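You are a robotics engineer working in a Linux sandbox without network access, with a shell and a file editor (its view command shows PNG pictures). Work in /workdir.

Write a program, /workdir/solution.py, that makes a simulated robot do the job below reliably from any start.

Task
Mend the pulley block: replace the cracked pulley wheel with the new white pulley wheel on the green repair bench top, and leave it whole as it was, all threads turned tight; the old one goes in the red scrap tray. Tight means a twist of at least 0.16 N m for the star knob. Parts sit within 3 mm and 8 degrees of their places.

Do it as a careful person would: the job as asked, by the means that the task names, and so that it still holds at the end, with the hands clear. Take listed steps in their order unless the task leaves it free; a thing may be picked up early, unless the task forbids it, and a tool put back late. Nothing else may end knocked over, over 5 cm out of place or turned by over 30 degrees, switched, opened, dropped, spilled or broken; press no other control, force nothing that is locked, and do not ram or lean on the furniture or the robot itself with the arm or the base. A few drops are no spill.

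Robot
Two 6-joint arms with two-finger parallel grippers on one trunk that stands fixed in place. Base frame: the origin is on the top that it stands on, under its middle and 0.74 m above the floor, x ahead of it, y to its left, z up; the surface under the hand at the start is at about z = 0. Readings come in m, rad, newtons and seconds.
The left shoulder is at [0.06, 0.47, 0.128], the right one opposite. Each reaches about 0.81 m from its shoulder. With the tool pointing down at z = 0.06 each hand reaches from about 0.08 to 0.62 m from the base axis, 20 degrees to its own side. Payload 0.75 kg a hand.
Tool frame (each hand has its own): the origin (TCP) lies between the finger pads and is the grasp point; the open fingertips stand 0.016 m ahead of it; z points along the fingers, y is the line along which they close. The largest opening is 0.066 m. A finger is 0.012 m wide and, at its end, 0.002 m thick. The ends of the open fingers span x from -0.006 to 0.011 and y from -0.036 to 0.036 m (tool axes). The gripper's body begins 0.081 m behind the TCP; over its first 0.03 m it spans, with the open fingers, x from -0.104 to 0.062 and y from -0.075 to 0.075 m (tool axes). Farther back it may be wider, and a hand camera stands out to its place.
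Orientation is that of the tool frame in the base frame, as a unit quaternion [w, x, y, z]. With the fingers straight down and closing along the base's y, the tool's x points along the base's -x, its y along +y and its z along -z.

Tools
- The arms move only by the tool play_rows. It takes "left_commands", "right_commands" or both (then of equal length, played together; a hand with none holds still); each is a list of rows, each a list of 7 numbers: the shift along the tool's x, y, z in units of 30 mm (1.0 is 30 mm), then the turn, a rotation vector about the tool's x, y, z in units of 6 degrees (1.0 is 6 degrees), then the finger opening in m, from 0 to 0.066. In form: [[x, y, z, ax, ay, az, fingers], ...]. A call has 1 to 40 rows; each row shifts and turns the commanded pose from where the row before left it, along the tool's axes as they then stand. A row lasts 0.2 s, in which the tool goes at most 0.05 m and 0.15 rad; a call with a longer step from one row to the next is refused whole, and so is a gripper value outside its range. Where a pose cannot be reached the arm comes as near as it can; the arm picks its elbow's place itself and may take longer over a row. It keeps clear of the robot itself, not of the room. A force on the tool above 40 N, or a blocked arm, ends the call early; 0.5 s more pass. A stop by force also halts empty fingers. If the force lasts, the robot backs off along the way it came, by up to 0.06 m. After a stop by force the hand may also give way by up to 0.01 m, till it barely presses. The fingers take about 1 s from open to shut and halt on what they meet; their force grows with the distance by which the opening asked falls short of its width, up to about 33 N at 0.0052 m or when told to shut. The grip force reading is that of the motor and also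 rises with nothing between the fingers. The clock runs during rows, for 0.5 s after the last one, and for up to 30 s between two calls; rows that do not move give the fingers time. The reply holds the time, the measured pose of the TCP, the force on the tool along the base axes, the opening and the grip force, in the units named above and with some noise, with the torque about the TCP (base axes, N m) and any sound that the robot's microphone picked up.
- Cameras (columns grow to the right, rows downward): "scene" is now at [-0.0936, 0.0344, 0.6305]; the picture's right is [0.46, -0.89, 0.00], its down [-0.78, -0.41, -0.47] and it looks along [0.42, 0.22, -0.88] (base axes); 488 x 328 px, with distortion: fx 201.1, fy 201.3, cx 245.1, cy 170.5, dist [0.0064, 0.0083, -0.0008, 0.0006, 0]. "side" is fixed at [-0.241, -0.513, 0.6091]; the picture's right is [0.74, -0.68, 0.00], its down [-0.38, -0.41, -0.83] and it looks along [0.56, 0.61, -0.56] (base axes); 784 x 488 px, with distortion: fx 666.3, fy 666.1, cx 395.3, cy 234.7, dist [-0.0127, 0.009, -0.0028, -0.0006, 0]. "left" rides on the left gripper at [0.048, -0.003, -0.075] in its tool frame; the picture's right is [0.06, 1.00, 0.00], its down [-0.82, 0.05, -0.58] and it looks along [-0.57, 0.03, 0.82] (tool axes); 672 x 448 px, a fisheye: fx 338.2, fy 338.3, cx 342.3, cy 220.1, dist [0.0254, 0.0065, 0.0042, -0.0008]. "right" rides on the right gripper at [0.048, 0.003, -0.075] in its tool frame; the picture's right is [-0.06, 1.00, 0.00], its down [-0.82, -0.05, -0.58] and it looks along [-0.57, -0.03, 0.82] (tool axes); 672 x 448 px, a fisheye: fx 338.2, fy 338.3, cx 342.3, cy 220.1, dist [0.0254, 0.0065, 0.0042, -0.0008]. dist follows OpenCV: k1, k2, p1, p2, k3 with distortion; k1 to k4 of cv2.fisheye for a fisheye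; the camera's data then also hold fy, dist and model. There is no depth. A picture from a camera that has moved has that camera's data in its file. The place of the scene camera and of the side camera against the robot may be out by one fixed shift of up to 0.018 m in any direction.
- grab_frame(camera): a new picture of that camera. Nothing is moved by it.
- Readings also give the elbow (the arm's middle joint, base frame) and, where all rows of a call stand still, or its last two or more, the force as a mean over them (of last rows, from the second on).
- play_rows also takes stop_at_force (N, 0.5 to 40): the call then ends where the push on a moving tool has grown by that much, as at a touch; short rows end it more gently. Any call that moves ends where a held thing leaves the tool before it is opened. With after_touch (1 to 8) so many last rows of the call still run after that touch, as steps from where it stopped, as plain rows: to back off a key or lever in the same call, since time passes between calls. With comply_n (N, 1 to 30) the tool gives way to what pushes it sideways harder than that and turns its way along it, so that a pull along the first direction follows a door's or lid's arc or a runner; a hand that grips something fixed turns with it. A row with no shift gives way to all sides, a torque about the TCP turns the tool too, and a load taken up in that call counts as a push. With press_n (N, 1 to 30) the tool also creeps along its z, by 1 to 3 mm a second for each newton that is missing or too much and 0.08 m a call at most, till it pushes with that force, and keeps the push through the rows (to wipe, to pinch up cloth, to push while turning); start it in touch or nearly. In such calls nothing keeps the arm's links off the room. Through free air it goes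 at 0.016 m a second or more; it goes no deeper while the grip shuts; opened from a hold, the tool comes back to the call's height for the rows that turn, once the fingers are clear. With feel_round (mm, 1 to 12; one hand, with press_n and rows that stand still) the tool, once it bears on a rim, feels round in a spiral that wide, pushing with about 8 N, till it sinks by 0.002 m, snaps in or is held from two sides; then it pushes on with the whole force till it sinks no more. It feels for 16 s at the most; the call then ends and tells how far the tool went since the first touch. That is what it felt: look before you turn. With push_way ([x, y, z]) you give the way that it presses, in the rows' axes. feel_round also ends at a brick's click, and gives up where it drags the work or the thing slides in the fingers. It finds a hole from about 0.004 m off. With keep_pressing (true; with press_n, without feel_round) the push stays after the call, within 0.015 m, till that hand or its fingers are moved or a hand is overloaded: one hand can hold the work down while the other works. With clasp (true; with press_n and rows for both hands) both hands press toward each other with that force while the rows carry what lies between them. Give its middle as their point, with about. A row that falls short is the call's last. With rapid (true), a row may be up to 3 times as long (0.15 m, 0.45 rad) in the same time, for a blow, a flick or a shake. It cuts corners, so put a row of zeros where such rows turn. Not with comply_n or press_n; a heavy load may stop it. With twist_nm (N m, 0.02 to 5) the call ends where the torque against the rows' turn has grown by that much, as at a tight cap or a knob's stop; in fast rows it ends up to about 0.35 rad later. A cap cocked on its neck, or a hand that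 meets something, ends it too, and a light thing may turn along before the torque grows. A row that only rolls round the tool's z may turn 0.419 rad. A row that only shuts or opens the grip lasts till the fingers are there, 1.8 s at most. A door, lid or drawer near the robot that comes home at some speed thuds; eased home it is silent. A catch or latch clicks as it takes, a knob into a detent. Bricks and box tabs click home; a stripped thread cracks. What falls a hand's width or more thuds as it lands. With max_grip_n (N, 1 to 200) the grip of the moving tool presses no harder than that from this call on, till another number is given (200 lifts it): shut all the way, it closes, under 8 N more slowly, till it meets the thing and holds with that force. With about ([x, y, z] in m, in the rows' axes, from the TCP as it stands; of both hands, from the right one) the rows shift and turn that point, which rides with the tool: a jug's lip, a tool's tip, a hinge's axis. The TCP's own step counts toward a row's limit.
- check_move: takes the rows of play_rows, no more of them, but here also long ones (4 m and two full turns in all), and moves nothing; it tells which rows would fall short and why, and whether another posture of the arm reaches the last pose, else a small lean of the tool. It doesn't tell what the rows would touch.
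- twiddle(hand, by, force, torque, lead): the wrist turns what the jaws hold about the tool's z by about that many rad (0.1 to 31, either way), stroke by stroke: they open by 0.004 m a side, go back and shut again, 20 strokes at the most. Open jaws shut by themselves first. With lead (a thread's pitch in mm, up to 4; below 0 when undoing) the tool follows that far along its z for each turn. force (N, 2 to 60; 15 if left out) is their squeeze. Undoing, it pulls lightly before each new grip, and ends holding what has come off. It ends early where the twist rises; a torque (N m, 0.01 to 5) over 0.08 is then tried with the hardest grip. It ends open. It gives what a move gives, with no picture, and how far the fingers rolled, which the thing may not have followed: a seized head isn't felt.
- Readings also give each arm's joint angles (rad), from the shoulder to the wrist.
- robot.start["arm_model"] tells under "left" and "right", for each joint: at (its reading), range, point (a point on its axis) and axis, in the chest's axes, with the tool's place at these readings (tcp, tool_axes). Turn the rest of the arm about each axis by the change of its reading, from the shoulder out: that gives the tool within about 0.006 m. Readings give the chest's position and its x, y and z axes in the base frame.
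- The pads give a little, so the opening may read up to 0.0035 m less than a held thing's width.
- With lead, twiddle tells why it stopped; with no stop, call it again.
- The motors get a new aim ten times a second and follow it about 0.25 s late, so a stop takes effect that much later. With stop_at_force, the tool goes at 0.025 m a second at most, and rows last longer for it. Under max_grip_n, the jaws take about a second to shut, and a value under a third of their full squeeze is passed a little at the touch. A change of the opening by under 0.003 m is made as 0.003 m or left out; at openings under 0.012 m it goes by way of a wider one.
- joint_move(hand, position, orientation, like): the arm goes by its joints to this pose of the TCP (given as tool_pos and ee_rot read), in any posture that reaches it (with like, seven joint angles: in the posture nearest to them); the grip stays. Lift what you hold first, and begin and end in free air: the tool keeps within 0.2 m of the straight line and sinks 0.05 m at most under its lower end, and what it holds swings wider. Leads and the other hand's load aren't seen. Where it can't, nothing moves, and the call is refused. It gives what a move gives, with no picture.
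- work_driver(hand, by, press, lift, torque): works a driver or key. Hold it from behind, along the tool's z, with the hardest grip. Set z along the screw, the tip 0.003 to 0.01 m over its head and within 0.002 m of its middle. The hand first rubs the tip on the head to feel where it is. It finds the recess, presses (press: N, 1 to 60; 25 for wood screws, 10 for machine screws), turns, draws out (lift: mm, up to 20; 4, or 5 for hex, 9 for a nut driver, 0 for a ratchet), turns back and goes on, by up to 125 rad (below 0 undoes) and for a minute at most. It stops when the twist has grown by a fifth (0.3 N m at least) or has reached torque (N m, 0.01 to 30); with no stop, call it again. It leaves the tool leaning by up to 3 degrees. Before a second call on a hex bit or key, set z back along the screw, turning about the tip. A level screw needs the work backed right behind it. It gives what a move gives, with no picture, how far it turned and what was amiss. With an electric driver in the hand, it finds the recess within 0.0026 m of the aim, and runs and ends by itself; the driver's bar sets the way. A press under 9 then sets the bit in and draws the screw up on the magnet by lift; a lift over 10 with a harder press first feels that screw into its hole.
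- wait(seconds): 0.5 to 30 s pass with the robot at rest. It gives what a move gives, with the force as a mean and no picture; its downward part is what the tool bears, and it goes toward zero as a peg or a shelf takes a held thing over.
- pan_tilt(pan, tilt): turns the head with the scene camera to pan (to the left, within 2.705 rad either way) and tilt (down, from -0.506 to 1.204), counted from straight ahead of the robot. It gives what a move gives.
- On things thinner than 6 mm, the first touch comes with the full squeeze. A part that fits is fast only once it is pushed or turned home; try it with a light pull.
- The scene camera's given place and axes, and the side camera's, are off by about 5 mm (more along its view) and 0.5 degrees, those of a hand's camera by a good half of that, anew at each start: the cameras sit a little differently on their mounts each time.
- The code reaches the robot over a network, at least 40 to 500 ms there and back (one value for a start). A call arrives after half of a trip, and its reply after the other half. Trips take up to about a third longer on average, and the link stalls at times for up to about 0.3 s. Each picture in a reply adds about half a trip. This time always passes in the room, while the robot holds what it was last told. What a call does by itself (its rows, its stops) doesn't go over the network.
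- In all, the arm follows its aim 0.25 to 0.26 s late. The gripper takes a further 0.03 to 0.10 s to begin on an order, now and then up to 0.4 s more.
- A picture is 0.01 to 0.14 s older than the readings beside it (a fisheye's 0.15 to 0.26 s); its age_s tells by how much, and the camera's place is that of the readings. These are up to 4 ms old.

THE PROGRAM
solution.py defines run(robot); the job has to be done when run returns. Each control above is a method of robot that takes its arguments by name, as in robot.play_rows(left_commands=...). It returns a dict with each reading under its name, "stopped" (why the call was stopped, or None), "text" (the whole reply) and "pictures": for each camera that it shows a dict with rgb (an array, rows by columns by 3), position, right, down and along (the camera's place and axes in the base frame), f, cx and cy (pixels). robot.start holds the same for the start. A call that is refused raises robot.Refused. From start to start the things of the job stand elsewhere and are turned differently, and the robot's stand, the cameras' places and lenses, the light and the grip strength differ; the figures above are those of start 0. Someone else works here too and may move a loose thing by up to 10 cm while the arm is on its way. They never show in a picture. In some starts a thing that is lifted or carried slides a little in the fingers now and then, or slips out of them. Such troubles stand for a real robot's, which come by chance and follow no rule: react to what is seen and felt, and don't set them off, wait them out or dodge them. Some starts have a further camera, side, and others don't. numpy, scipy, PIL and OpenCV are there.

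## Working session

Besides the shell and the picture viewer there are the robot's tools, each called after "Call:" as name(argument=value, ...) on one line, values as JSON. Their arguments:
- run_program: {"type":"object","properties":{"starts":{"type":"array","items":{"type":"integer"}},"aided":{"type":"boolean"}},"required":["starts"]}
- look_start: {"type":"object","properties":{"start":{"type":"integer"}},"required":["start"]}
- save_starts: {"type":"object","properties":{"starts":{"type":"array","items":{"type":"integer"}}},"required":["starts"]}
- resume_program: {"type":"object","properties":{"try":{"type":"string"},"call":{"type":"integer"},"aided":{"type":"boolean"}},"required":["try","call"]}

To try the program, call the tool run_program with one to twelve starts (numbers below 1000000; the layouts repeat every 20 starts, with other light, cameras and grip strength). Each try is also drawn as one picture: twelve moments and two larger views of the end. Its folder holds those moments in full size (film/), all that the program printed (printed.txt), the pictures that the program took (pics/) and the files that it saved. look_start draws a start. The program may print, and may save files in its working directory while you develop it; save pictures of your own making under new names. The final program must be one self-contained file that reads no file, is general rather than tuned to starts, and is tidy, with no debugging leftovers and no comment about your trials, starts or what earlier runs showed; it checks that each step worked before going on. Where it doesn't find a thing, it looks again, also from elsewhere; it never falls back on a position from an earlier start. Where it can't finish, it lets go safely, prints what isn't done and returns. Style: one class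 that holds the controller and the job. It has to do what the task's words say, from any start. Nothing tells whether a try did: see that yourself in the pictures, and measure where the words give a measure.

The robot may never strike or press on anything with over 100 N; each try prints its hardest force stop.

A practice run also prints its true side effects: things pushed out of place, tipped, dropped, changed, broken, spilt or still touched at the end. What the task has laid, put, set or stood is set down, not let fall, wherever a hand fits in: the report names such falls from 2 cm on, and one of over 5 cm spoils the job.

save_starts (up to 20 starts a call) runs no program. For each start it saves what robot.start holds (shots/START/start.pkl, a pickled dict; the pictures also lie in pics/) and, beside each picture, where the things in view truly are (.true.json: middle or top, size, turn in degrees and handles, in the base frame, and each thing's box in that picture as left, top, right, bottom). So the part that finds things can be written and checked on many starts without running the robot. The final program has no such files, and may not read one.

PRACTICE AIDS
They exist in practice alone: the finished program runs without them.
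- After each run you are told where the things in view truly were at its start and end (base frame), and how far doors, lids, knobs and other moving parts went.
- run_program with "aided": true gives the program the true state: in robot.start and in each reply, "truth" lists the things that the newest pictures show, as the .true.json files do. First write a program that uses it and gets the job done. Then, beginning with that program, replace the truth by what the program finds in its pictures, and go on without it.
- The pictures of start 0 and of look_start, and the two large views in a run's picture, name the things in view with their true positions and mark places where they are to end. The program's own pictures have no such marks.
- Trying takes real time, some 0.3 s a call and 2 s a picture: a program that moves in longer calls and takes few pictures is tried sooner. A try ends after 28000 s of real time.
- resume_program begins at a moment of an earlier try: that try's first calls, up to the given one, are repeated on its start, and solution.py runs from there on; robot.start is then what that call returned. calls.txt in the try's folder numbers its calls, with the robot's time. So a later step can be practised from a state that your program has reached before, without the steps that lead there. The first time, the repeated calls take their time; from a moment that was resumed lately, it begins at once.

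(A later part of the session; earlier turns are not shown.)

View /workdir/runs/052_start443/film.png

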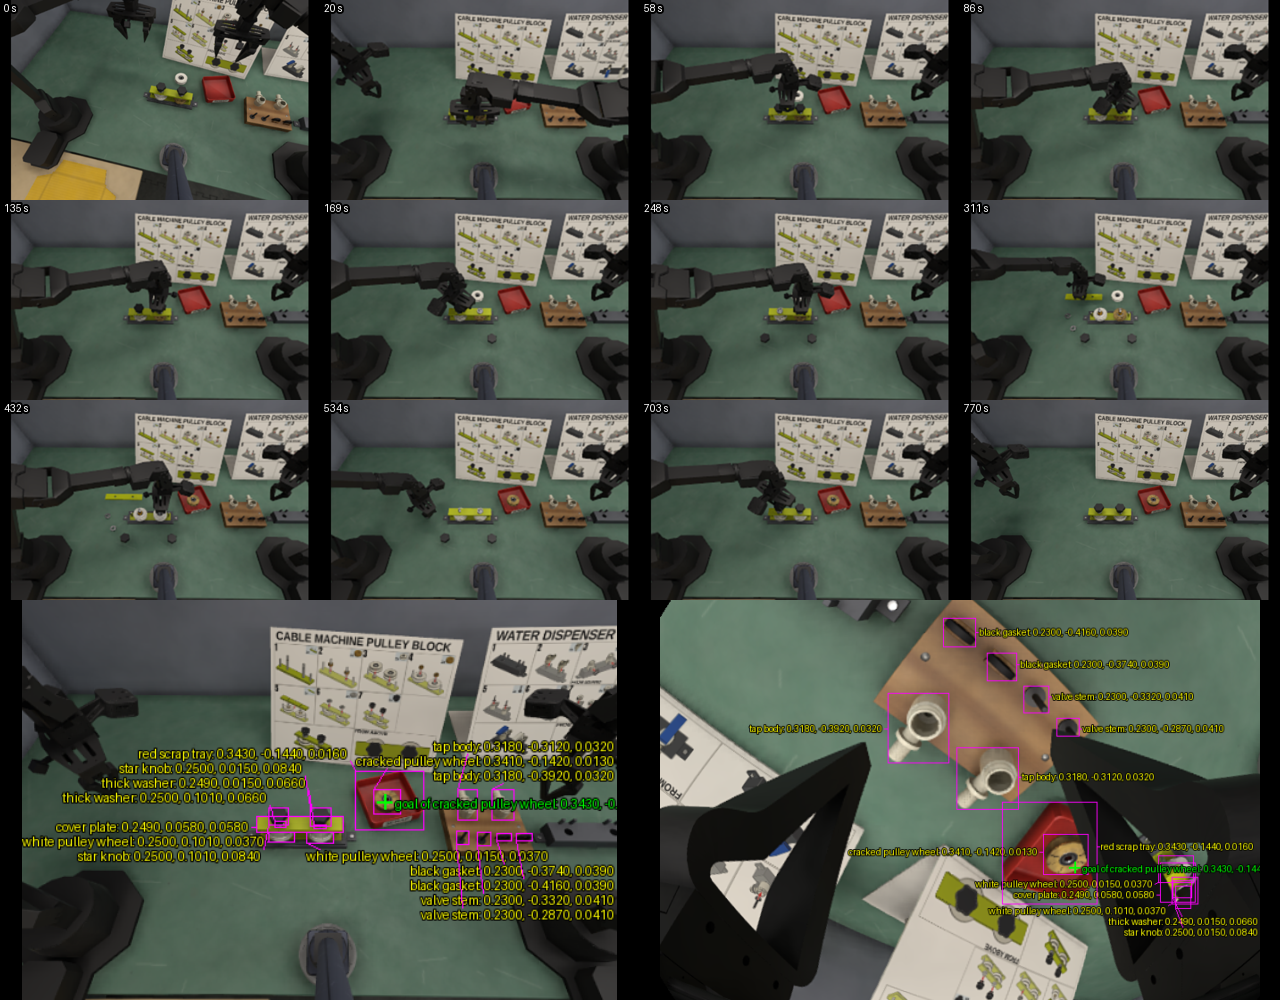

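Call:
run_program(starts=[450,451,452,453,454,455,456,457,458,459])

```text
start 450: the program ran to its end; ended at 758 s after 374 calls; force stops 0; side effects: none; picture: runs/053_start450/film.png
truly, at the start (base frame, m): white pulley wheel middle [0.25, 0.101, 0.037], turned -90.0 degrees; white pulley wheel middle [0.363, 0.075, 0.009], turned 56.0 degrees; cover plate middle [0.25, 0.058, 0.058], turned -90.0 degrees; thick washer middle [0.25, 0.101, 0.066], turned -90.0 degrees; thick washer middle [0.25, 0.015, 0.066], turned -90.0 degrees; star knob middle [0.25, 0.101, 0.084], turned -90.0 degrees; star knob middle [0.25, 0.015, 0.084], turned -90.0 degrees; cracked pulley wheel middle [0.25, 0.015, 0.037], turned -90.0 degrees; red scrap tray top [0.186, -0.157, 0.004], turned -114.0 degrees; axle plate middle [0.25, 0.058, 0.047], turned -90.0 degrees; pulley leaflet middle [0.529, 0.137, 0.133], turned -87.0 degrees; red scrap tray middle [0.186, -0.157, 0.016], turned -114.0 degrees; tap body middle [0.318, -0.312, 0.032], turned -90.0 degrees; valve stem middle [0.23, -0.287, 0.041], turned -90.0 degrees; valve stem middle [0.23, -0.332, 0.041], turned -90.0 degrees; black gasket middle [0.23, -0.374, 0.039], turned -90.0 degrees
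truly, at the end (base frame, m): white pulley wheel middle [0.251, 0.101, 0.037], turned -90.0 degrees; white pulley wheel middle [0.25, 0.015, 0.037], turned 88.0 degrees; cover plate middle [0.25, 0.058, 0.058], turned -90.0 degrees; thick washer middle [0.251, 0.101, 0.066], turned -106.0 degrees; thick washer middle [0.25, 0.015, 0.066], turned -91.0 degrees; star knob middle [0.25, 0.101, 0.084], turned 87.0 degrees; star knob middle [0.25, 0.015, 0.084], turned 142.0 degrees; cracked pulley wheel middle [0.184, -0.16, 0.013], turned -105.0 degrees; red scrap tray top [0.186, -0.157, 0.004], turned -114.0 degrees; black gasket middle [0.23, -0.374, 0.039], turned -90.0 degrees; black gasket middle [0.23, -0.416, 0.039], turned -90.0 degrees; tap body middle [0.318, -0.392, 0.032], turned -90.0 degrees; valve stem middle [0.23, -0.332, 0.041], turned -90.0 degrees; tap body middle [0.318, -0.312, 0.032], turned -90.0 degrees; valve stem middle [0.23, -0.287, 0.041], turned -90.0 degrees; red scrap tray middle [0.186, -0.157, 0.016], turned -114.0 degrees

start 451: the program ran to its end; ended at 880 s after 451 calls; force stops 0; side effects: none; picture: runs/053_start451/film.png
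truly, at the start (base frame, m): white pulley wheel middle [0.25, 0.15, 0.037], turned -90.0 degrees; white pulley wheel middle [0.132, 0.271, 0.009], turned 166.0 degrees; cover plate middle [0.25, 0.107, 0.058], turned -90.0 degrees; thick washer middle [0.25, 0.15, 0.066], turned -90.0 degrees; thick washer middle [0.25, 0.064, 0.066], turned -90.0 degrees; star knob middle [0.25, 0.15, 0.084], turned -90.0 degrees; star knob middle [0.25, 0.064, 0.084], turned -90.0 degrees; cracked pulley wheel middle [0.25, 0.065, 0.037], turned -90.0 degrees; red scrap tray top [0.303, -0.102, 0.004], turned -100.0 degrees; red scrap tray middle [0.303, -0.102, 0.016], turned -100.0 degrees; pulley leaflet middle [0.553, 0.007, 0.133], turned -104.0 degrees; axle plate middle [0.25, 0.107, 0.047], turned -90.0 degrees; tap body middle [0.318, -0.262, 0.032], turned -90.0 degrees; valve stem middle [0.23, -0.238, 0.041], turned -90.0 degrees; valve stem middle [0.23, -0.283, 0.041], turned -90.0 degrees; tap body middle [0.318, -0.342, 0.032], turned -90.0 degrees
truly, at the end (base frame, m): white pulley wheel middle [0.25, 0.151, 0.037], turned -90.0 degrees; white pulley wheel middle [0.25, 0.064, 0.037], turned 151.0 degrees; cover plate middle [0.251, 0.108, 0.058], turned -90.0 degrees; thick washer middle [0.251, 0.151, 0.066], turned -135.0 degrees; thick washer middle [0.25, 0.065, 0.066], turned -69.0 degrees; star knob middle [0.25, 0.151, 0.084], turned 159.0 degrees; star knob middle [0.25, 0.065, 0.084], turned 144.0 degrees; cracked pulley wheel middle [0.301, -0.104, 0.013], turned -75.0 degrees; red scrap tray top [0.303, -0.102, 0.004], turned -100.0 degrees; black gasket middle [0.23, -0.366, 0.039], turned -90.0 degrees; black gasket middle [0.23, -0.324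, 0.039], turned -90.0 degrees; tap body middle [0.318, -0.342, 0.032], turned -90.0 degrees; valve stem middle [0.23, -0.283, 0.041], turned -90.0 degrees; tap body middle [0.318, -0.262, 0.032], turned -90.0 degrees; valve stem middle [0.23, -0.238, 0.041], turned -90.0 degrees; axle plate middle [0.25, 0.108, 0.047], turned -90.0 degrees
truly, parts that move: yellow welcome box lid flap turns from 90 (shut) to 0 (open) degrees: 0 at the start, 0 to 0 on the way, 0 at the end; yellow welcome box right lid wing turns from 90 (shut) to 0 (open) degrees: 0 at the start, 0 to 0 on the way, 0 at the end
Trying again, because the cracked wheel slipped out of the fingers.
Trying again, because a knob sits askew in the fingers.

start 452: the program ran to its end; ended at 884 s after 369 calls; force stops 0; side effects: none; picture: runs/053_start452/film.png
truly, at the start (base frame, m): white pulley wheel middle [0.25, 0.101, 0.037], turned -90.0 degrees; white pulley wheel middle [0.243, 0.276, 0.009], turned -13.0 degrees; cover plate middle [0.25, 0.058, 0.058], turned -90.0 degrees; thick washer middle [0.25, 0.101, 0.066], turned -90.0 degrees; thick washer middle [0.25, 0.015, 0.066], turned -90.0 degrees; star knob middle [0.25, 0.101, 0.084], turned -90.0 degrees; star knob middle [0.25, 0.015, 0.084], turned -90.0 degrees; cracked pulley wheel middle [0.25, 0.015, 0.037], turned -90.0 degrees; red scrap tray top [0.182, -0.147, 0.004], turned -70.0 degrees; axle plate middle [0.25, 0.058, 0.047], turned -90.0 degrees; red scrap tray middle [0.182, -0.147, 0.016], turned -70.0 degrees; tap body middle [0.318, -0.312, 0.032], turned -90.0 degrees; valve stem middle [0.23, -0.287, 0.041], turned -90.0 degrees; pulley leaflet middle [0.595, -0.051, 0.133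], turned -92.0 degrees; valve stem middle [0.23, -0.332, 0.041], turned -90.0 degrees; black gasket middle [0.23, -0.374, 0.039], turned -90.0 degrees
truly, at the end (base frame, m): white pulley wheel middle [0.25, 0.101, 0.037], turned -90.0 degrees; white pulley wheel middle [0.25, 0.014, 0.037], turned -59.0 degrees; cover plate middle [0.25, 0.058, 0.058], turned -90.0 degrees; thick washer middle [0.251, 0.101, 0.066], turned -90.0 degrees; thick washer middle [0.25, 0.015, 0.066], turned -120.0 degrees; star knob middle [0.25, 0.101, 0.084], turned 153.0 degrees; star knob middle [0.25, 0.015, 0.084], turned 147.0 degrees; cracked pulley wheel middle [0.181, -0.147, 0.013], turned -120.0 degrees; red scrap tray top [0.182, -0.147, 0.004], turned -70.0 degrees; black gasket middle [0.23, -0.416, 0.039], turned -90.0 degrees; black gasket middle [0.23, -0.374, 0.039], turned -90.0 degrees; tap body middle [0.318, -0.392, 0.032], turned -90.0 degrees; valve stem middle [0.23, -0.332, 0.041], turned -90.0 degrees; tap body middle [0.318, -0.312, 0.032], turned -90.0 degrees; valve stem middle [0.23, -0.287, 0.041], turned -90.0 degrees; red scrap tray middle [0.182, -0.147, 0.016], turned -70.0 degrees
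truly, parts that move: yellow welcome box lid flap turns from 90 (shut) to 0 (open) degrees: 0 at the start, 0 to 0 on the way, 0 at the end

start 453: the program ran to its end; ended at 822 s after 401 calls; force stops 0; side effects: none; picture: runs/053_start453/film.png
truly, at the start (base frame, m): white pulley wheel middle [0.25, 0.001, 0.037], turned -90.0 degrees; white pulley wheel middle [0.125, 0.037, 0.009], turned 129.0 degrees; cover plate middle [0.25, -0.042, 0.058], turned -90.0 degrees; thick washer middle [0.25, 0.001, 0.066], turned -90.0 degrees; thick washer middle [0.25, -0.085, 0.066], turned -90.0 degrees; star knob middle [0.25, 0.001, 0.084], turned -90.0 degrees; star knob middle [0.25, -0.085, 0.084], turned -90.0 degrees; cracked pulley wheel middle [0.25, -0.085, 0.037], turned -90.0 degrees; red scrap tray top [0.287, -0.265, 0.004], turned -80.0 degrees; axle plate middle [0.25, -0.042, 0.047], turned -90.0 degrees; tap body middle [0.318, -0.412, 0.032], turned -90.0 degrees; red scrap tray middle [0.287, -0.265, 0.016], turned -80.0 degrees; valve stem middle [0.23, -0.387, 0.041], turned -90.0 degrees; valve stem middle [0.23, -0.432, 0.041], turned -90.0 degrees; pulley leaflet middle [0.558, -0.109, 0.133], turned -87.0 degrees; tap body middle [0.318, -0.492, 0.032], turned -90.0 degrees
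truly, at the end (base frame, m): white pulley wheel middle [0.25, 0.0, 0.037], turned -90.0 degrees; white pulley wheel middle [0.249, -0.086, 0.037], turned -171.0 degrees; cover plate middle [0.25, -0.042, 0.058], turned -91.0 degrees; thick washer middle [0.25, 0.0, 0.066], turned -89.0 degrees; thick washer middle [0.25, -0.085, 0.066], turned 175.0 degrees; star knob middle [0.25, 0.001, 0.084], turned -17.0 degrees; star knob middle [0.25, -0.085, 0.084], turned 162.0 degrees; cracked pulley wheel middle [0.285, -0.266, 0.013], turned -135.0 degrees; red scrap tray top [0.287, -0.265, 0.004], turned -80.0 degrees; valve stem middle [0.23, -0.387, 0.041], turned -90.0 degrees; tap body middle [0.318, -0.412, 0.032], turned -90.0 degrees; valve stem middle [0.23, -0.432, 0.041], turned -90.0 degrees; black gasket middle [0.23, -0.474, 0.039], turned -90.0 degrees; tap body middle [0.318, -0.492, 0.032], turned -90.0 degrees; black gasket middle [0.23, -0.516, 0.039], turned -90.0 degrees; red scrap tray middle [0.287, -0.265, 0.016], turned -80.0 degrees
truly, parts that move: yellow welcome box lid flap turns from 90 (shut) to 0 (open) degrees: 0 at the start, 0 to 0 on the way, 0 at the end; yellow welcome box right lid wing turns from 90 (shut) to 0 (open) degrees: 0 at the start, 0 to 0 on the way, 0 at the end; yellow welcome box lid turns from 90 (shut) to 0 (open) degrees: 0 at the start, 0 to 0 on the way, 0 at the end
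Trying again, because the washer slipped out of the fingers.

start 454: the program ran to its end; ended at 1006 s after 454 calls; force stops 0; side effects: none; picture: runs/053_start454/film.png
truly, at the start (base frame, m): white pulley wheel middle [0.25, 0.101, 0.037], turned -90.0 degrees; white pulley wheel middle [0.184, 0.261, 0.009], turned -53.0 degrees; cover plate middle [0.25, 0.058, 0.058], turned -90.0 degrees; thick washer middle [0.25, 0.101, 0.066], turned -90.0 degrees; thick washer middle [0.25, 0.015, 0.066], turned -90.0 degrees; star knob middle [0.25, 0.101, 0.084], turned -90.0 degrees; star knob middle [0.25, 0.015, 0.084], turned -90.0 degrees; cracked pulley wheel middle [0.25, 0.015, 0.037], turned -90.0 degrees; red scrap tray top [0.254, -0.143, 0.004], turned -99.0 degrees; pulley leaflet middle [0.493, -0.023, 0.133], turned -99.0 degrees; axle plate middle [0.25, 0.058, 0.047], turned -90.0 degrees; red scrap tray middle [0.254, -0.143, 0.016], turned -99.0 degrees; tap body middle [0.318, -0.312, 0.032], turned -90.0 degrees; valve stem middle [0.23, -0.287, 0.041], turned -90.0 degrees; valve stem middle [0.23, -0.332, 0.041], turned -90.0 degrees; black gasket middle [0.23, -0.374, 0.039], turned -90.0 degrees
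truly, at the end (base frame, m): white pulley wheel middle [0.25, 0.101, 0.037], turned -90.0 degrees; white pulley wheel middle [0.25, 0.014, 0.037], turned -81.0 degrees; cover plate middle [0.251, 0.058, 0.058], turned -90.0 degrees; thick washer middle [0.251, 0.101, 0.066], turned -77.0 degrees; thick washer middle [0.25, 0.015, 0.066], turned -92.0 degrees; star knob middle [0.25, 0.101, 0.084], turned 91.0 degrees; star knob middle [0.25, 0.015, 0.084], turned 26.0 degrees; cracked pulley wheel middle [0.252, -0.145, 0.013], turned -120.0 degrees; red scrap tray top [0.254, -0.143, 0.004], turned -99.0 degrees; black gasket middle [0.23, -0.416, 0.039], turned -90.0 degrees; black gasket middle [0.23, -0.374, 0.039], turned -90.0 degrees; tap body middle [0.318, -0.392, 0.032], turned -90.0 degrees; valve stem middle [0.23, -0.332, 0.041], turned -90.0 degrees; tap body middle [0.318, -0.312, 0.032], turned -90.0 degrees; valve stem middle [0.23, -0.287, 0.041], turned -90.0 degrees; red scrap tray middle [0.254, -0.143, 0.016], turned -99.0 degrees
Trying again, because the knob slipped out of the fingers.
Trying again, because a knob sits askew in the fingers.
Trying again, because a knob sits askew in the fingers.

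start 455: the program ran to its end; ended at 915 s after 408 calls; force stops 0; side effects: none; picture: runs/053_start455/film.png
truly, at the start (base frame, m): white pulley wheel middle [0.25, 0.001, 0.037], turned -90.0 degrees; white pulley wheel middle [0.115, 0.176, 0.009], turned 48.0 degrees; cover plate middle [0.25, -0.042, 0.058], turned -90.0 degrees; thick washer middle [0.25, 0.001, 0.066], turned -90.0 degrees; thick washer middle [0.25, -0.085, 0.066], turned -90.0 degrees; star knob middle [0.25, 0.001, 0.084], turned -90.0 degrees; star knob middle [0.25, -0.085, 0.084], turned -90.0 degrees; cracked pulley wheel middle [0.25, -0.085, 0.037], turned -90.0 degrees; red scrap tray top [0.256, -0.242, 0.004], turned -92.0 degrees; pulley leaflet middle [0.466, 0.001, 0.133], turned -93.0 degrees; axle plate middle [0.25, -0.042, 0.047], turned -90.0 degrees; red scrap tray middle [0.256, -0.242, 0.016], turned -92.0 degrees; tap body middle [0.318, -0.412, 0.032], turned -90.0 degrees; valve stem middle [0.23, -0.387, 0.041], turned -90.0 degrees; valve stem middle [0.23, -0.432, 0.041], turned -90.0 degrees; tap body middle [0.318, -0.492, 0.032], turned -90.0 degrees
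truly, at the end (base frame, m): brass spacer middle [0.25, 0.001, 0.05], turned -89.0 degrees; white pulley wheel middle [0.25, 0.001, 0.037], turned -90.0 degrees; brass spacer middle [0.25, -0.085, 0.024], turned -90.0 degrees; brass spacer middle [0.25, -0.085, 0.05], turned -91.0 degrees; white pulley wheel middle [0.25, -0.085, 0.037], turned 153.0 degrees; cover plate middle [0.25, -0.042, 0.058], turned -90.0 degrees; thick washer middle [0.25, 0.001, 0.066], turned -91.0 degrees; thick washer middle [0.25, -0.084, 0.066], turned -105.0 degrees; star knob middle [0.25, 0.001, 0.084], turned 42.0 degrees; star knob middle [0.25, -0.085, 0.084], turned -18.0 degrees; cracked pulley wheel middle [0.256, -0.242, 0.013], turned -135.0 degrees; red scrap tray top [0.256, -0.242, 0.004], turned -92.0 degrees; valve stem middle [0.23, -0.387, 0.041], turned -90.0 degrees; tap body middle [0.318, -0.412, 0.032], turned -90.0 degrees; valve stem middle [0.23, -0.432, 0.041], turned -90.0 degrees; black gasket middle [0.23, -0.474, 0.039], turned -90.0 degrees
truly, parts that move: yellow welcome box lid flap turns from 90 (shut) to 0 (open) degrees: 0 at the start, 0 to 0 on the way, 0 at the end; yellow welcome box right lid wing turns from 90 (shut) to 0 (open) degrees: 0 at the start, 0 to 0 on the way, 0 at the end; yellow welcome box lid turns from 90 (shut) to 0 (open) degrees: 0 at the start, 0 to 0 on the way, 0 at the end

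start 456: the program ran to its end; ended at 786 s after 393 calls; force stops 0; side effects: none; picture: runs/053_start456/film.png
truly, at the start (base frame, m): white pulley wheel middle [0.25, 0.1, 0.037], turned -90.0 degrees; white pulley wheel middle [0.168, 0.225, 0.009], turned -134.0 degrees; cover plate middle [0.25, 0.057, 0.058], turned -90.0 degrees; thick washer middle [0.25, 0.1, 0.066], turned -90.0 degrees; thick washer middle [0.25, 0.014, 0.066], turned -90.0 degrees; star knob middle [0.25, 0.1, 0.084], turned -90.0 degrees; star knob middle [0.25, 0.014, 0.084], turned -90.0 degrees; cracked pulley wheel middle [0.25, 0.015, 0.037], turned -90.0 degrees; red scrap tray top [0.212, -0.184, 0.004], turned -81.0 degrees; red scrap tray middle [0.212, -0.184, 0.016], turned -81.0 degrees; pulley leaflet middle [0.482, 0.024, 0.133], turned -83.0 degrees; tap body middle [0.318, -0.312, 0.032], turned -90.0 degrees; valve stem middle [0.23, -0.288, 0.041], turned -90.0 degrees; axle plate middle [0.25, 0.057, 0.047], turned -90.0 degrees; valve stem middle [0.23, -0.333, 0.041], turned -90.0 degrees; black gasket middle [0.23, -0.374, 0.039], turned -90.0 degrees
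truly, at the end (base frame, m): white pulley wheel middle [0.25, 0.101, 0.037], turned -91.0 degrees; white pulley wheel middle [0.25, 0.015, 0.037], turned -164.0 degrees; cover plate middle [0.25, 0.057, 0.058], turned -90.0 degrees; thick washer middle [0.251, 0.101, 0.066], turned -104.0 degrees; thick washer middle [0.25, 0.015, 0.066], turned -90.0 degrees; star knob middle [0.25, 0.101, 0.084], turned -143.0 degrees; star knob middle [0.25, 0.015, 0.084], turned -89.0 degrees; cracked pulley wheel middle [0.211, -0.183, 0.013], turned -120.0 degrees; red scrap tray top [0.212, -0.183, 0.004], turned -81.0 degrees; black gasket middle [0.23, -0.374, 0.039], turned -90.0 degrees; black gasket middle [0.23, -0.416, 0.039], turned -90.0 degrees; tap body middle [0.318, -0.392, 0.032], turned -90.0 degrees; valve stem middle [0.23, -0.333, 0.041], turned -90.0 degrees; tap body middle [0.318, -0.312, 0.032], turned -90.0 degrees; valve stem middle [0.23, -0.288, 0.041], turned -90.0 degrees; red scrap tray middle [0.212, -0.183, 0.016], turned -81.0 degrees
truly, parts that move: yellow welcome box lid flap turns from 90 (shut) to 0 (open) degrees: 0 at the start, 0 to 0 on the way, 0 at the end
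Trying again, because a knob sits askew in the fingers.

start 457: the program ran to its end; ended at 758 s after 359 calls; force stops 0; side effects: none; picture: runs/053_start457/film.png
truly, at the start (base frame, m): white pulley wheel middle [0.25, 0.1, 0.037], turned -90.0 degrees; white pulley wheel middle [0.251, 0.299, 0.009], turned -77.0 degrees; cover plate middle [0.25, 0.057, 0.058], turned -90.0 degrees; thick washer middle [0.25, 0.1, 0.066], turned -90.0 degrees; thick washer middle [0.25, 0.014, 0.066], turned -90.0 degrees; star knob middle [0.25, 0.1, 0.084], turned -90.0 degrees; star knob middle [0.25, 0.014, 0.084], turned -90.0 degrees; cracked pulley wheel middle [0.25, 0.015, 0.037], turned -90.0 degrees; red scrap tray top [0.303, -0.159, 0.004], turned -113.0 degrees; axle plate middle [0.25, 0.057, 0.047], turned -90.0 degrees; red scrap tray middle [0.303, -0.159, 0.016], turned -113.0 degrees; valve stem middle [0.23, -0.288, 0.041], turned -90.0 degrees; pulley leaflet middle [0.546, -0.081, 0.133], turned -91.0 degrees; tap body middle [0.318, -0.312, 0.032], turned -90.0 degrees; valve stem middle [0.23, -0.333, 0.041], turned -90.0 degrees; black gasket middle [0.23, -0.374, 0.039], turned -90.0 degrees
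truly, at the end (base frame, m): white pulley wheel middle [0.25, 0.1, 0.037], turned -90.0 degrees; white pulley wheel middle [0.249, 0.014, 0.037], turned -122.0 degrees; cover plate middle [0.25, 0.057, 0.058], turned -90.0 degrees; thick washer middle [0.251, 0.101, 0.066], turned -91.0 degrees; thick washer middle [0.25, 0.015, 0.066], turned -76.0 degrees; star knob middle [0.25, 0.101, 0.084], turned 153.0 degrees; star knob middle [0.25, 0.015, 0.084], turned -92.0 degrees; cracked pulley wheel middle [0.302, -0.157, 0.013], turned -120.0 degrees; red scrap tray top [0.303, -0.159, 0.004], turned -113.0 degrees; black gasket middle [0.23, -0.374, 0.039], turned -90.0 degrees; black gasket middle [0.23, -0.416, 0.039], turned -90.0 degrees; tap body middle [0.318, -0.392, 0.032], turned -90.0 degrees; valve stem middle [0.23, -0.333, 0.041], turned -90.0 degrees; tap body middle [0.318, -0.312, 0.032], turned -90.0 degrees; valve stem middle [0.23, -0.288, 0.041], turned -90.0 degrees; red scrap tray middle [0.303, -0.159, 0.016], turned -113.0 degrees
truly, parts that move: yellow welcome box lid flap turns from 90 (shut) to 0 (open) degrees: 0 at the start, 0 to 0 on the way, 0 at the end

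start 458: the program ran to its end; ended at 798 s after 381 calls; force stops 0; side effects: none; picture: runs/053_start458/film.png
truly, at the start (base frame, m): white pulley wheel middle [0.25, 0.1, 0.037], turned -90.0 degrees; white pulley wheel middle [0.151, 0.051, 0.009], turned 104.0 degrees; cover plate middle [0.25, 0.057, 0.058], turned -90.0 degrees; thick washer middle [0.25, 0.1, 0.066], turned -90.0 degrees; thick washer middle [0.25, 0.014, 0.066], turned -90.0 degrees; star knob middle [0.25, 0.1, 0.084], turned -90.0 degrees; star knob middle [0.25, 0.014, 0.084], turned -90.0 degrees; cracked pulley wheel middle [0.25, 0.015, 0.037], turned -90.0 degrees; red scrap tray top [0.163, -0.184, 0.004], turned -76.0 degrees; tap body middle [0.318, -0.312, 0.032], turned -90.0 degrees; axle plate middle [0.25, 0.057, 0.047], turned -90.0 degrees; valve stem middle [0.23, -0.288, 0.041], turned -90.0 degrees; red scrap tray middle [0.163, -0.184, 0.016], turned -76.0 degrees; valve stem middle [0.23, -0.333, 0.041], turned -90.0 degrees; pulley leaflet middle [0.584, 0.182, 0.133], turned -90.0 degrees; black gasket middle [0.23, -0.374, 0.039], turned -90.0 degrees
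truly, at the end (base frame, m): white pulley wheel middle [0.25, 0.101, 0.037], turned -90.0 degrees; white pulley wheel middle [0.25, 0.014, 0.037], turned 104.0 degrees; cover plate middle [0.25, 0.057, 0.058], turned -91.0 degrees; thick washer middle [0.25, 0.1, 0.066], turned -45.0 degrees; thick washer middle [0.25, 0.015, 0.066], turned -121.0 degrees; star knob middle [0.25, 0.101, 0.084], turned 93.0 degrees; star knob middle [0.25, 0.015, 0.084], turned 147.0 degrees; cracked pulley wheel middle [0.163, -0.182, 0.013], turned -121.0 degrees; red scrap tray top [0.163, -0.184, 0.004], turned -76.0 degrees; black gasket middle [0.23, -0.374, 0.039], turned -90.0 degrees; black gasket middle [0.23, -0.416, 0.039], turned -90.0 degrees; tap body middle [0.318, -0.392, 0.032], turned -90.0 degrees; valve stem middle [0.23, -0.333, 0.041], turned -90.0 degrees; tap body middle [0.318, -0.312, 0.032], turned -90.0 degrees; valve stem middle [0.23, -0.288, 0.041], turned -90.0 degrees; red scrap tray middle [0.163, -0.184, 0.016], turned -76.0 degrees

start 459: the program ran to its end; ended at 756 s after 385 calls; force stops 0; side effects: none; picture: runs/053_start459/film.png
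truly, at the start (base frame, m): white pulley wheel middle [0.25, 0.151, 0.037], turned -90.0 degrees; white pulley wheel middle [0.336, 0.299, 0.009], turned -7.0 degrees; cover plate middle [0.25, 0.108, 0.058], turned -90.0 degrees; thick washer middle [0.25, 0.151, 0.066], turned -90.0 degrees; thick washer middle [0.25, 0.065, 0.066], turned -90.0 degrees; star knob middle [0.25, 0.151, 0.084], turned -90.0 degrees; star knob middle [0.25, 0.065, 0.084], turned -90.0 degrees; cracked pulley wheel middle [0.25, 0.065, 0.037], turned -90.0 degrees; red scrap tray top [0.132, -0.128, 0.004], turned -80.0 degrees; axle plate middle [0.25, 0.108, 0.047], turned -90.0 degrees; red scrap tray middle [0.132, -0.128, 0.016], turned -80.0 degrees; valve stem middle [0.23, -0.237, 0.041], turned -90.0 degrees; pulley leaflet middle [0.554, 0.016, 0.133], turned -84.0 degrees; tap body middle [0.318, -0.262, 0.032], turned -90.0 degrees; valve stem middle [0.23, -0.282, 0.041], turned -90.0 degrees; black gasket middle [0.23, -0.324, 0.039], turned -90.0 degrees
truly, at the end (base frame, m): white pulley wheel middle [0.25, 0.151, 0.037], turned -90.0 degrees; white pulley wheel middle [0.25, 0.065, 0.037], turned -68.0 degrees; cover plate middle [0.25, 0.108, 0.058], turned -90.0 degrees; thick washer middle [0.251, 0.15, 0.066], turned -100.0 degrees; thick washer middle [0.25, 0.065, 0.066], turned -79.0 degrees; star knob middle [0.25, 0.151, 0.084], turned 152.0 degrees; star knob middle [0.25, 0.065, 0.084], turned 85.0 degrees; cracked pulley wheel middle [0.132, -0.129, 0.013], turned -15.0 degrees; red scrap tray top [0.132, -0.128, 0.004], turned -80.0 degrees; black gasket middle [0.23, -0.366, 0.039], turned -90.0 degrees; tap body middle [0.318, -0.342, 0.032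], turned -90.0 degrees; black gasket middle [0.23, -0.324, 0.039], turned -90.0 degrees; valve stem middle [0.23, -0.282, 0.041], turned -90.0 degrees; tap body middle [0.318, -0.262, 0.032], turned -90.0 degrees; valve stem middle [0.23, -0.237, 0.041], turned -90.0 degrees; axle plate middle [0.25, 0.108, 0.047], turned -90.0 degrees
```

```bash
cd /workdir; ls runs/053_start451/film; tail -4 runs/053_start451/calls.txt | cut -c1-250; cat runs/053_*/printed.txt; python - <<'E'
import cv2,numpy as np
ims=[]
for s in range(450,460):
    im=cv2.imread(f'/workdir/runs/053_start{s}/film.png')
    import glob
    fs=sorted(glob.glob(f'/workdir/runs/053_start{s}/film/*'))
    f=[x for x in fs if 'scene' in x] or fs
    im=cv2.resize(cv2.imread(f[-1]),(488,328));cv2.putText(im,str(s),(5,22),0,.7,(0,255,255),2);ims.append(im)
ims+=[ims[0]*0]*2
cv2.imwrite('/workdir/view/a.png',np.vstack([np.hstack(ims[i:i+3]) for i in range(0,12,3)]))
E
```

```text
00_0s.png
01_32s.png
02_58s.png
03_102s.png
04_154s.png
05_199s.png
06_283s.png
07_352s.png
08_493s.png
09_683s.png
10_757s.png
11_880s.png
448 872.9 s play_rows
449 874.4 s play_rows
450 874.5 s grab_frame
451 880.0 s play_rows
Trying again, because the cracked wheel slipped out of the fingers.
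Trying again, because a knob sits askew in the fingers.
Trying again, because the washer slipped out of the fingers.
Trying again, because the knob slipped out of the fingers.
Trying again, because a knob sits askew in the fingers.
Trying again, because a knob sits askew in the fingers.
Trying again, because a knob sits askew in the fingers.
```

View /workdir/view/a.png

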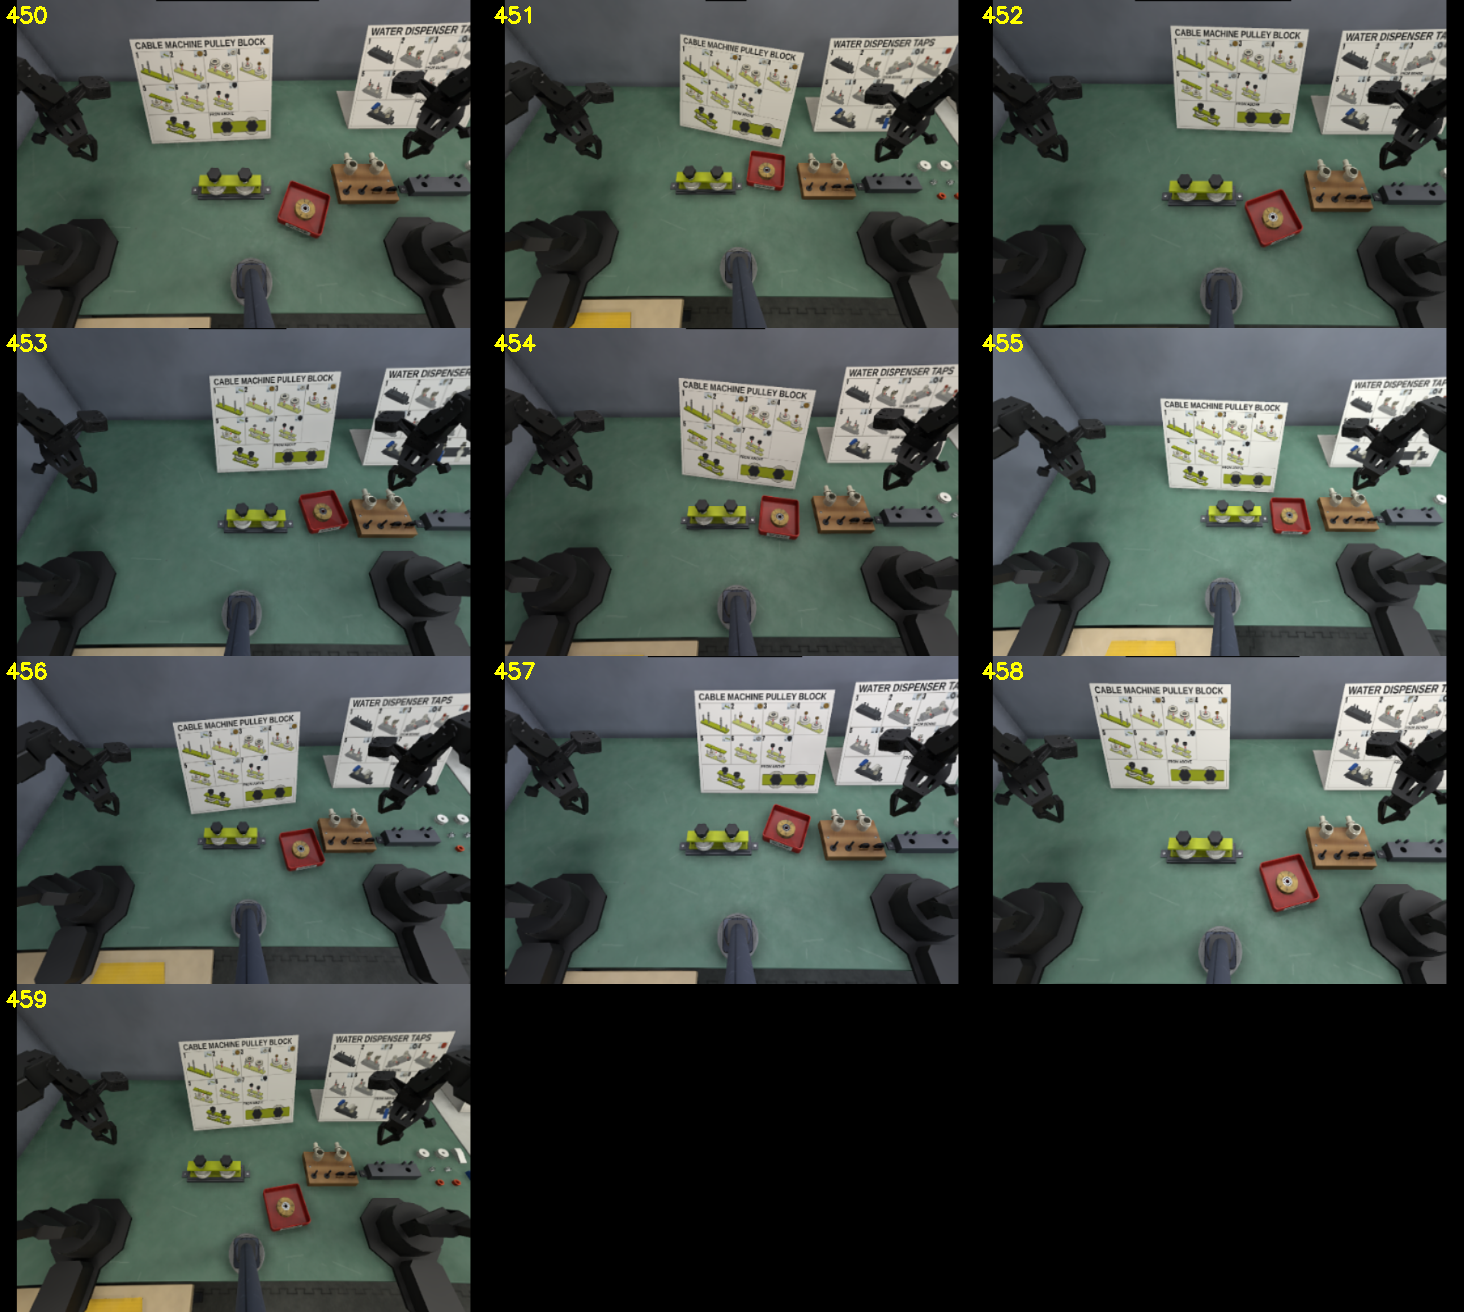

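```bash
cd /workdir && python - <<'E'
import cv2,numpy as np,glob
ims=[]
for s in [422,*range(440,450)]:
    fs=sorted(glob.glob(f'/workdir/runs/052_start{s}/film/*'))
    im=cv2.resize(cv2.imread(fs[-1]),(488,328));cv2.putText(im,str(s),(5,22),0,.7,(0,255,255),2);ims.append(im)
ims+=[ims[0]*0]
cv2.imwrite('/workdir/view/a.png',np.vstack([np.hstack(ims[i:i+3]) for i in range(0,12,3)]))
E
cmp solution.py dev/job_v16.py && echo "solution = v16"; grep -n -E "open\(|pickle|truth|sys\.|import |^class |print\(" solution.py; grep -n -i -E "trial|start [0-9]|debug|todo" solution.py; awk 'length>120' solution.py | wc -l
```

```text
solution = v16
6:from contextlib import suppress
7:from types import SimpleNamespace
9:import cv2
10:import numpy as np
11:from numpy.linalg import inv, norm, solve
12:from scipy.ndimage import distance_transform_edt, gaussian_filter1d, maximum_filter1d
13:from scipy.spatial import KDTree
14:from scipy.spatial.transform import Rotation
706:class PulleyMender:
1890:                print(f'Trying again, because {trouble}.')
1912:            print(f"Stopped, because {trouble}. Not done: {', '.join(undone) or 'moving the arms away'}.")
1929:            print(f'The hands are not clear, because {trouble}.')
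0
```

View /workdir/view/a.png

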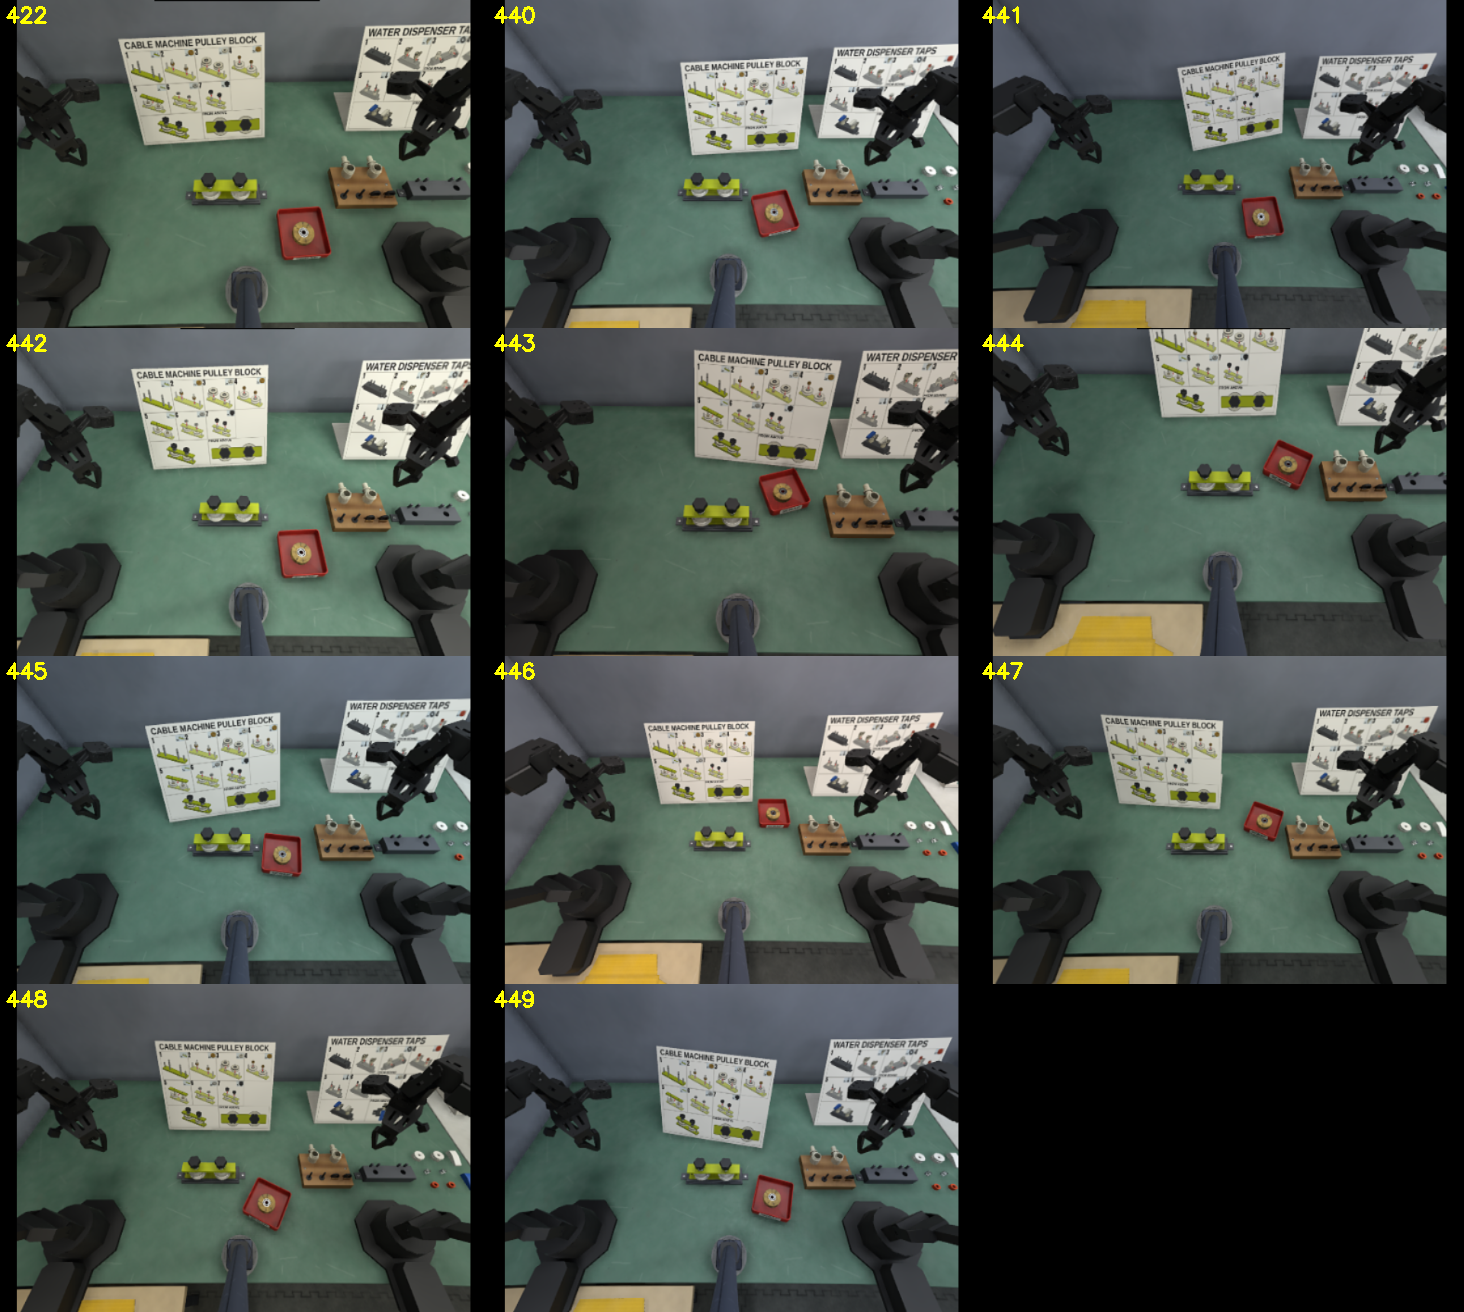

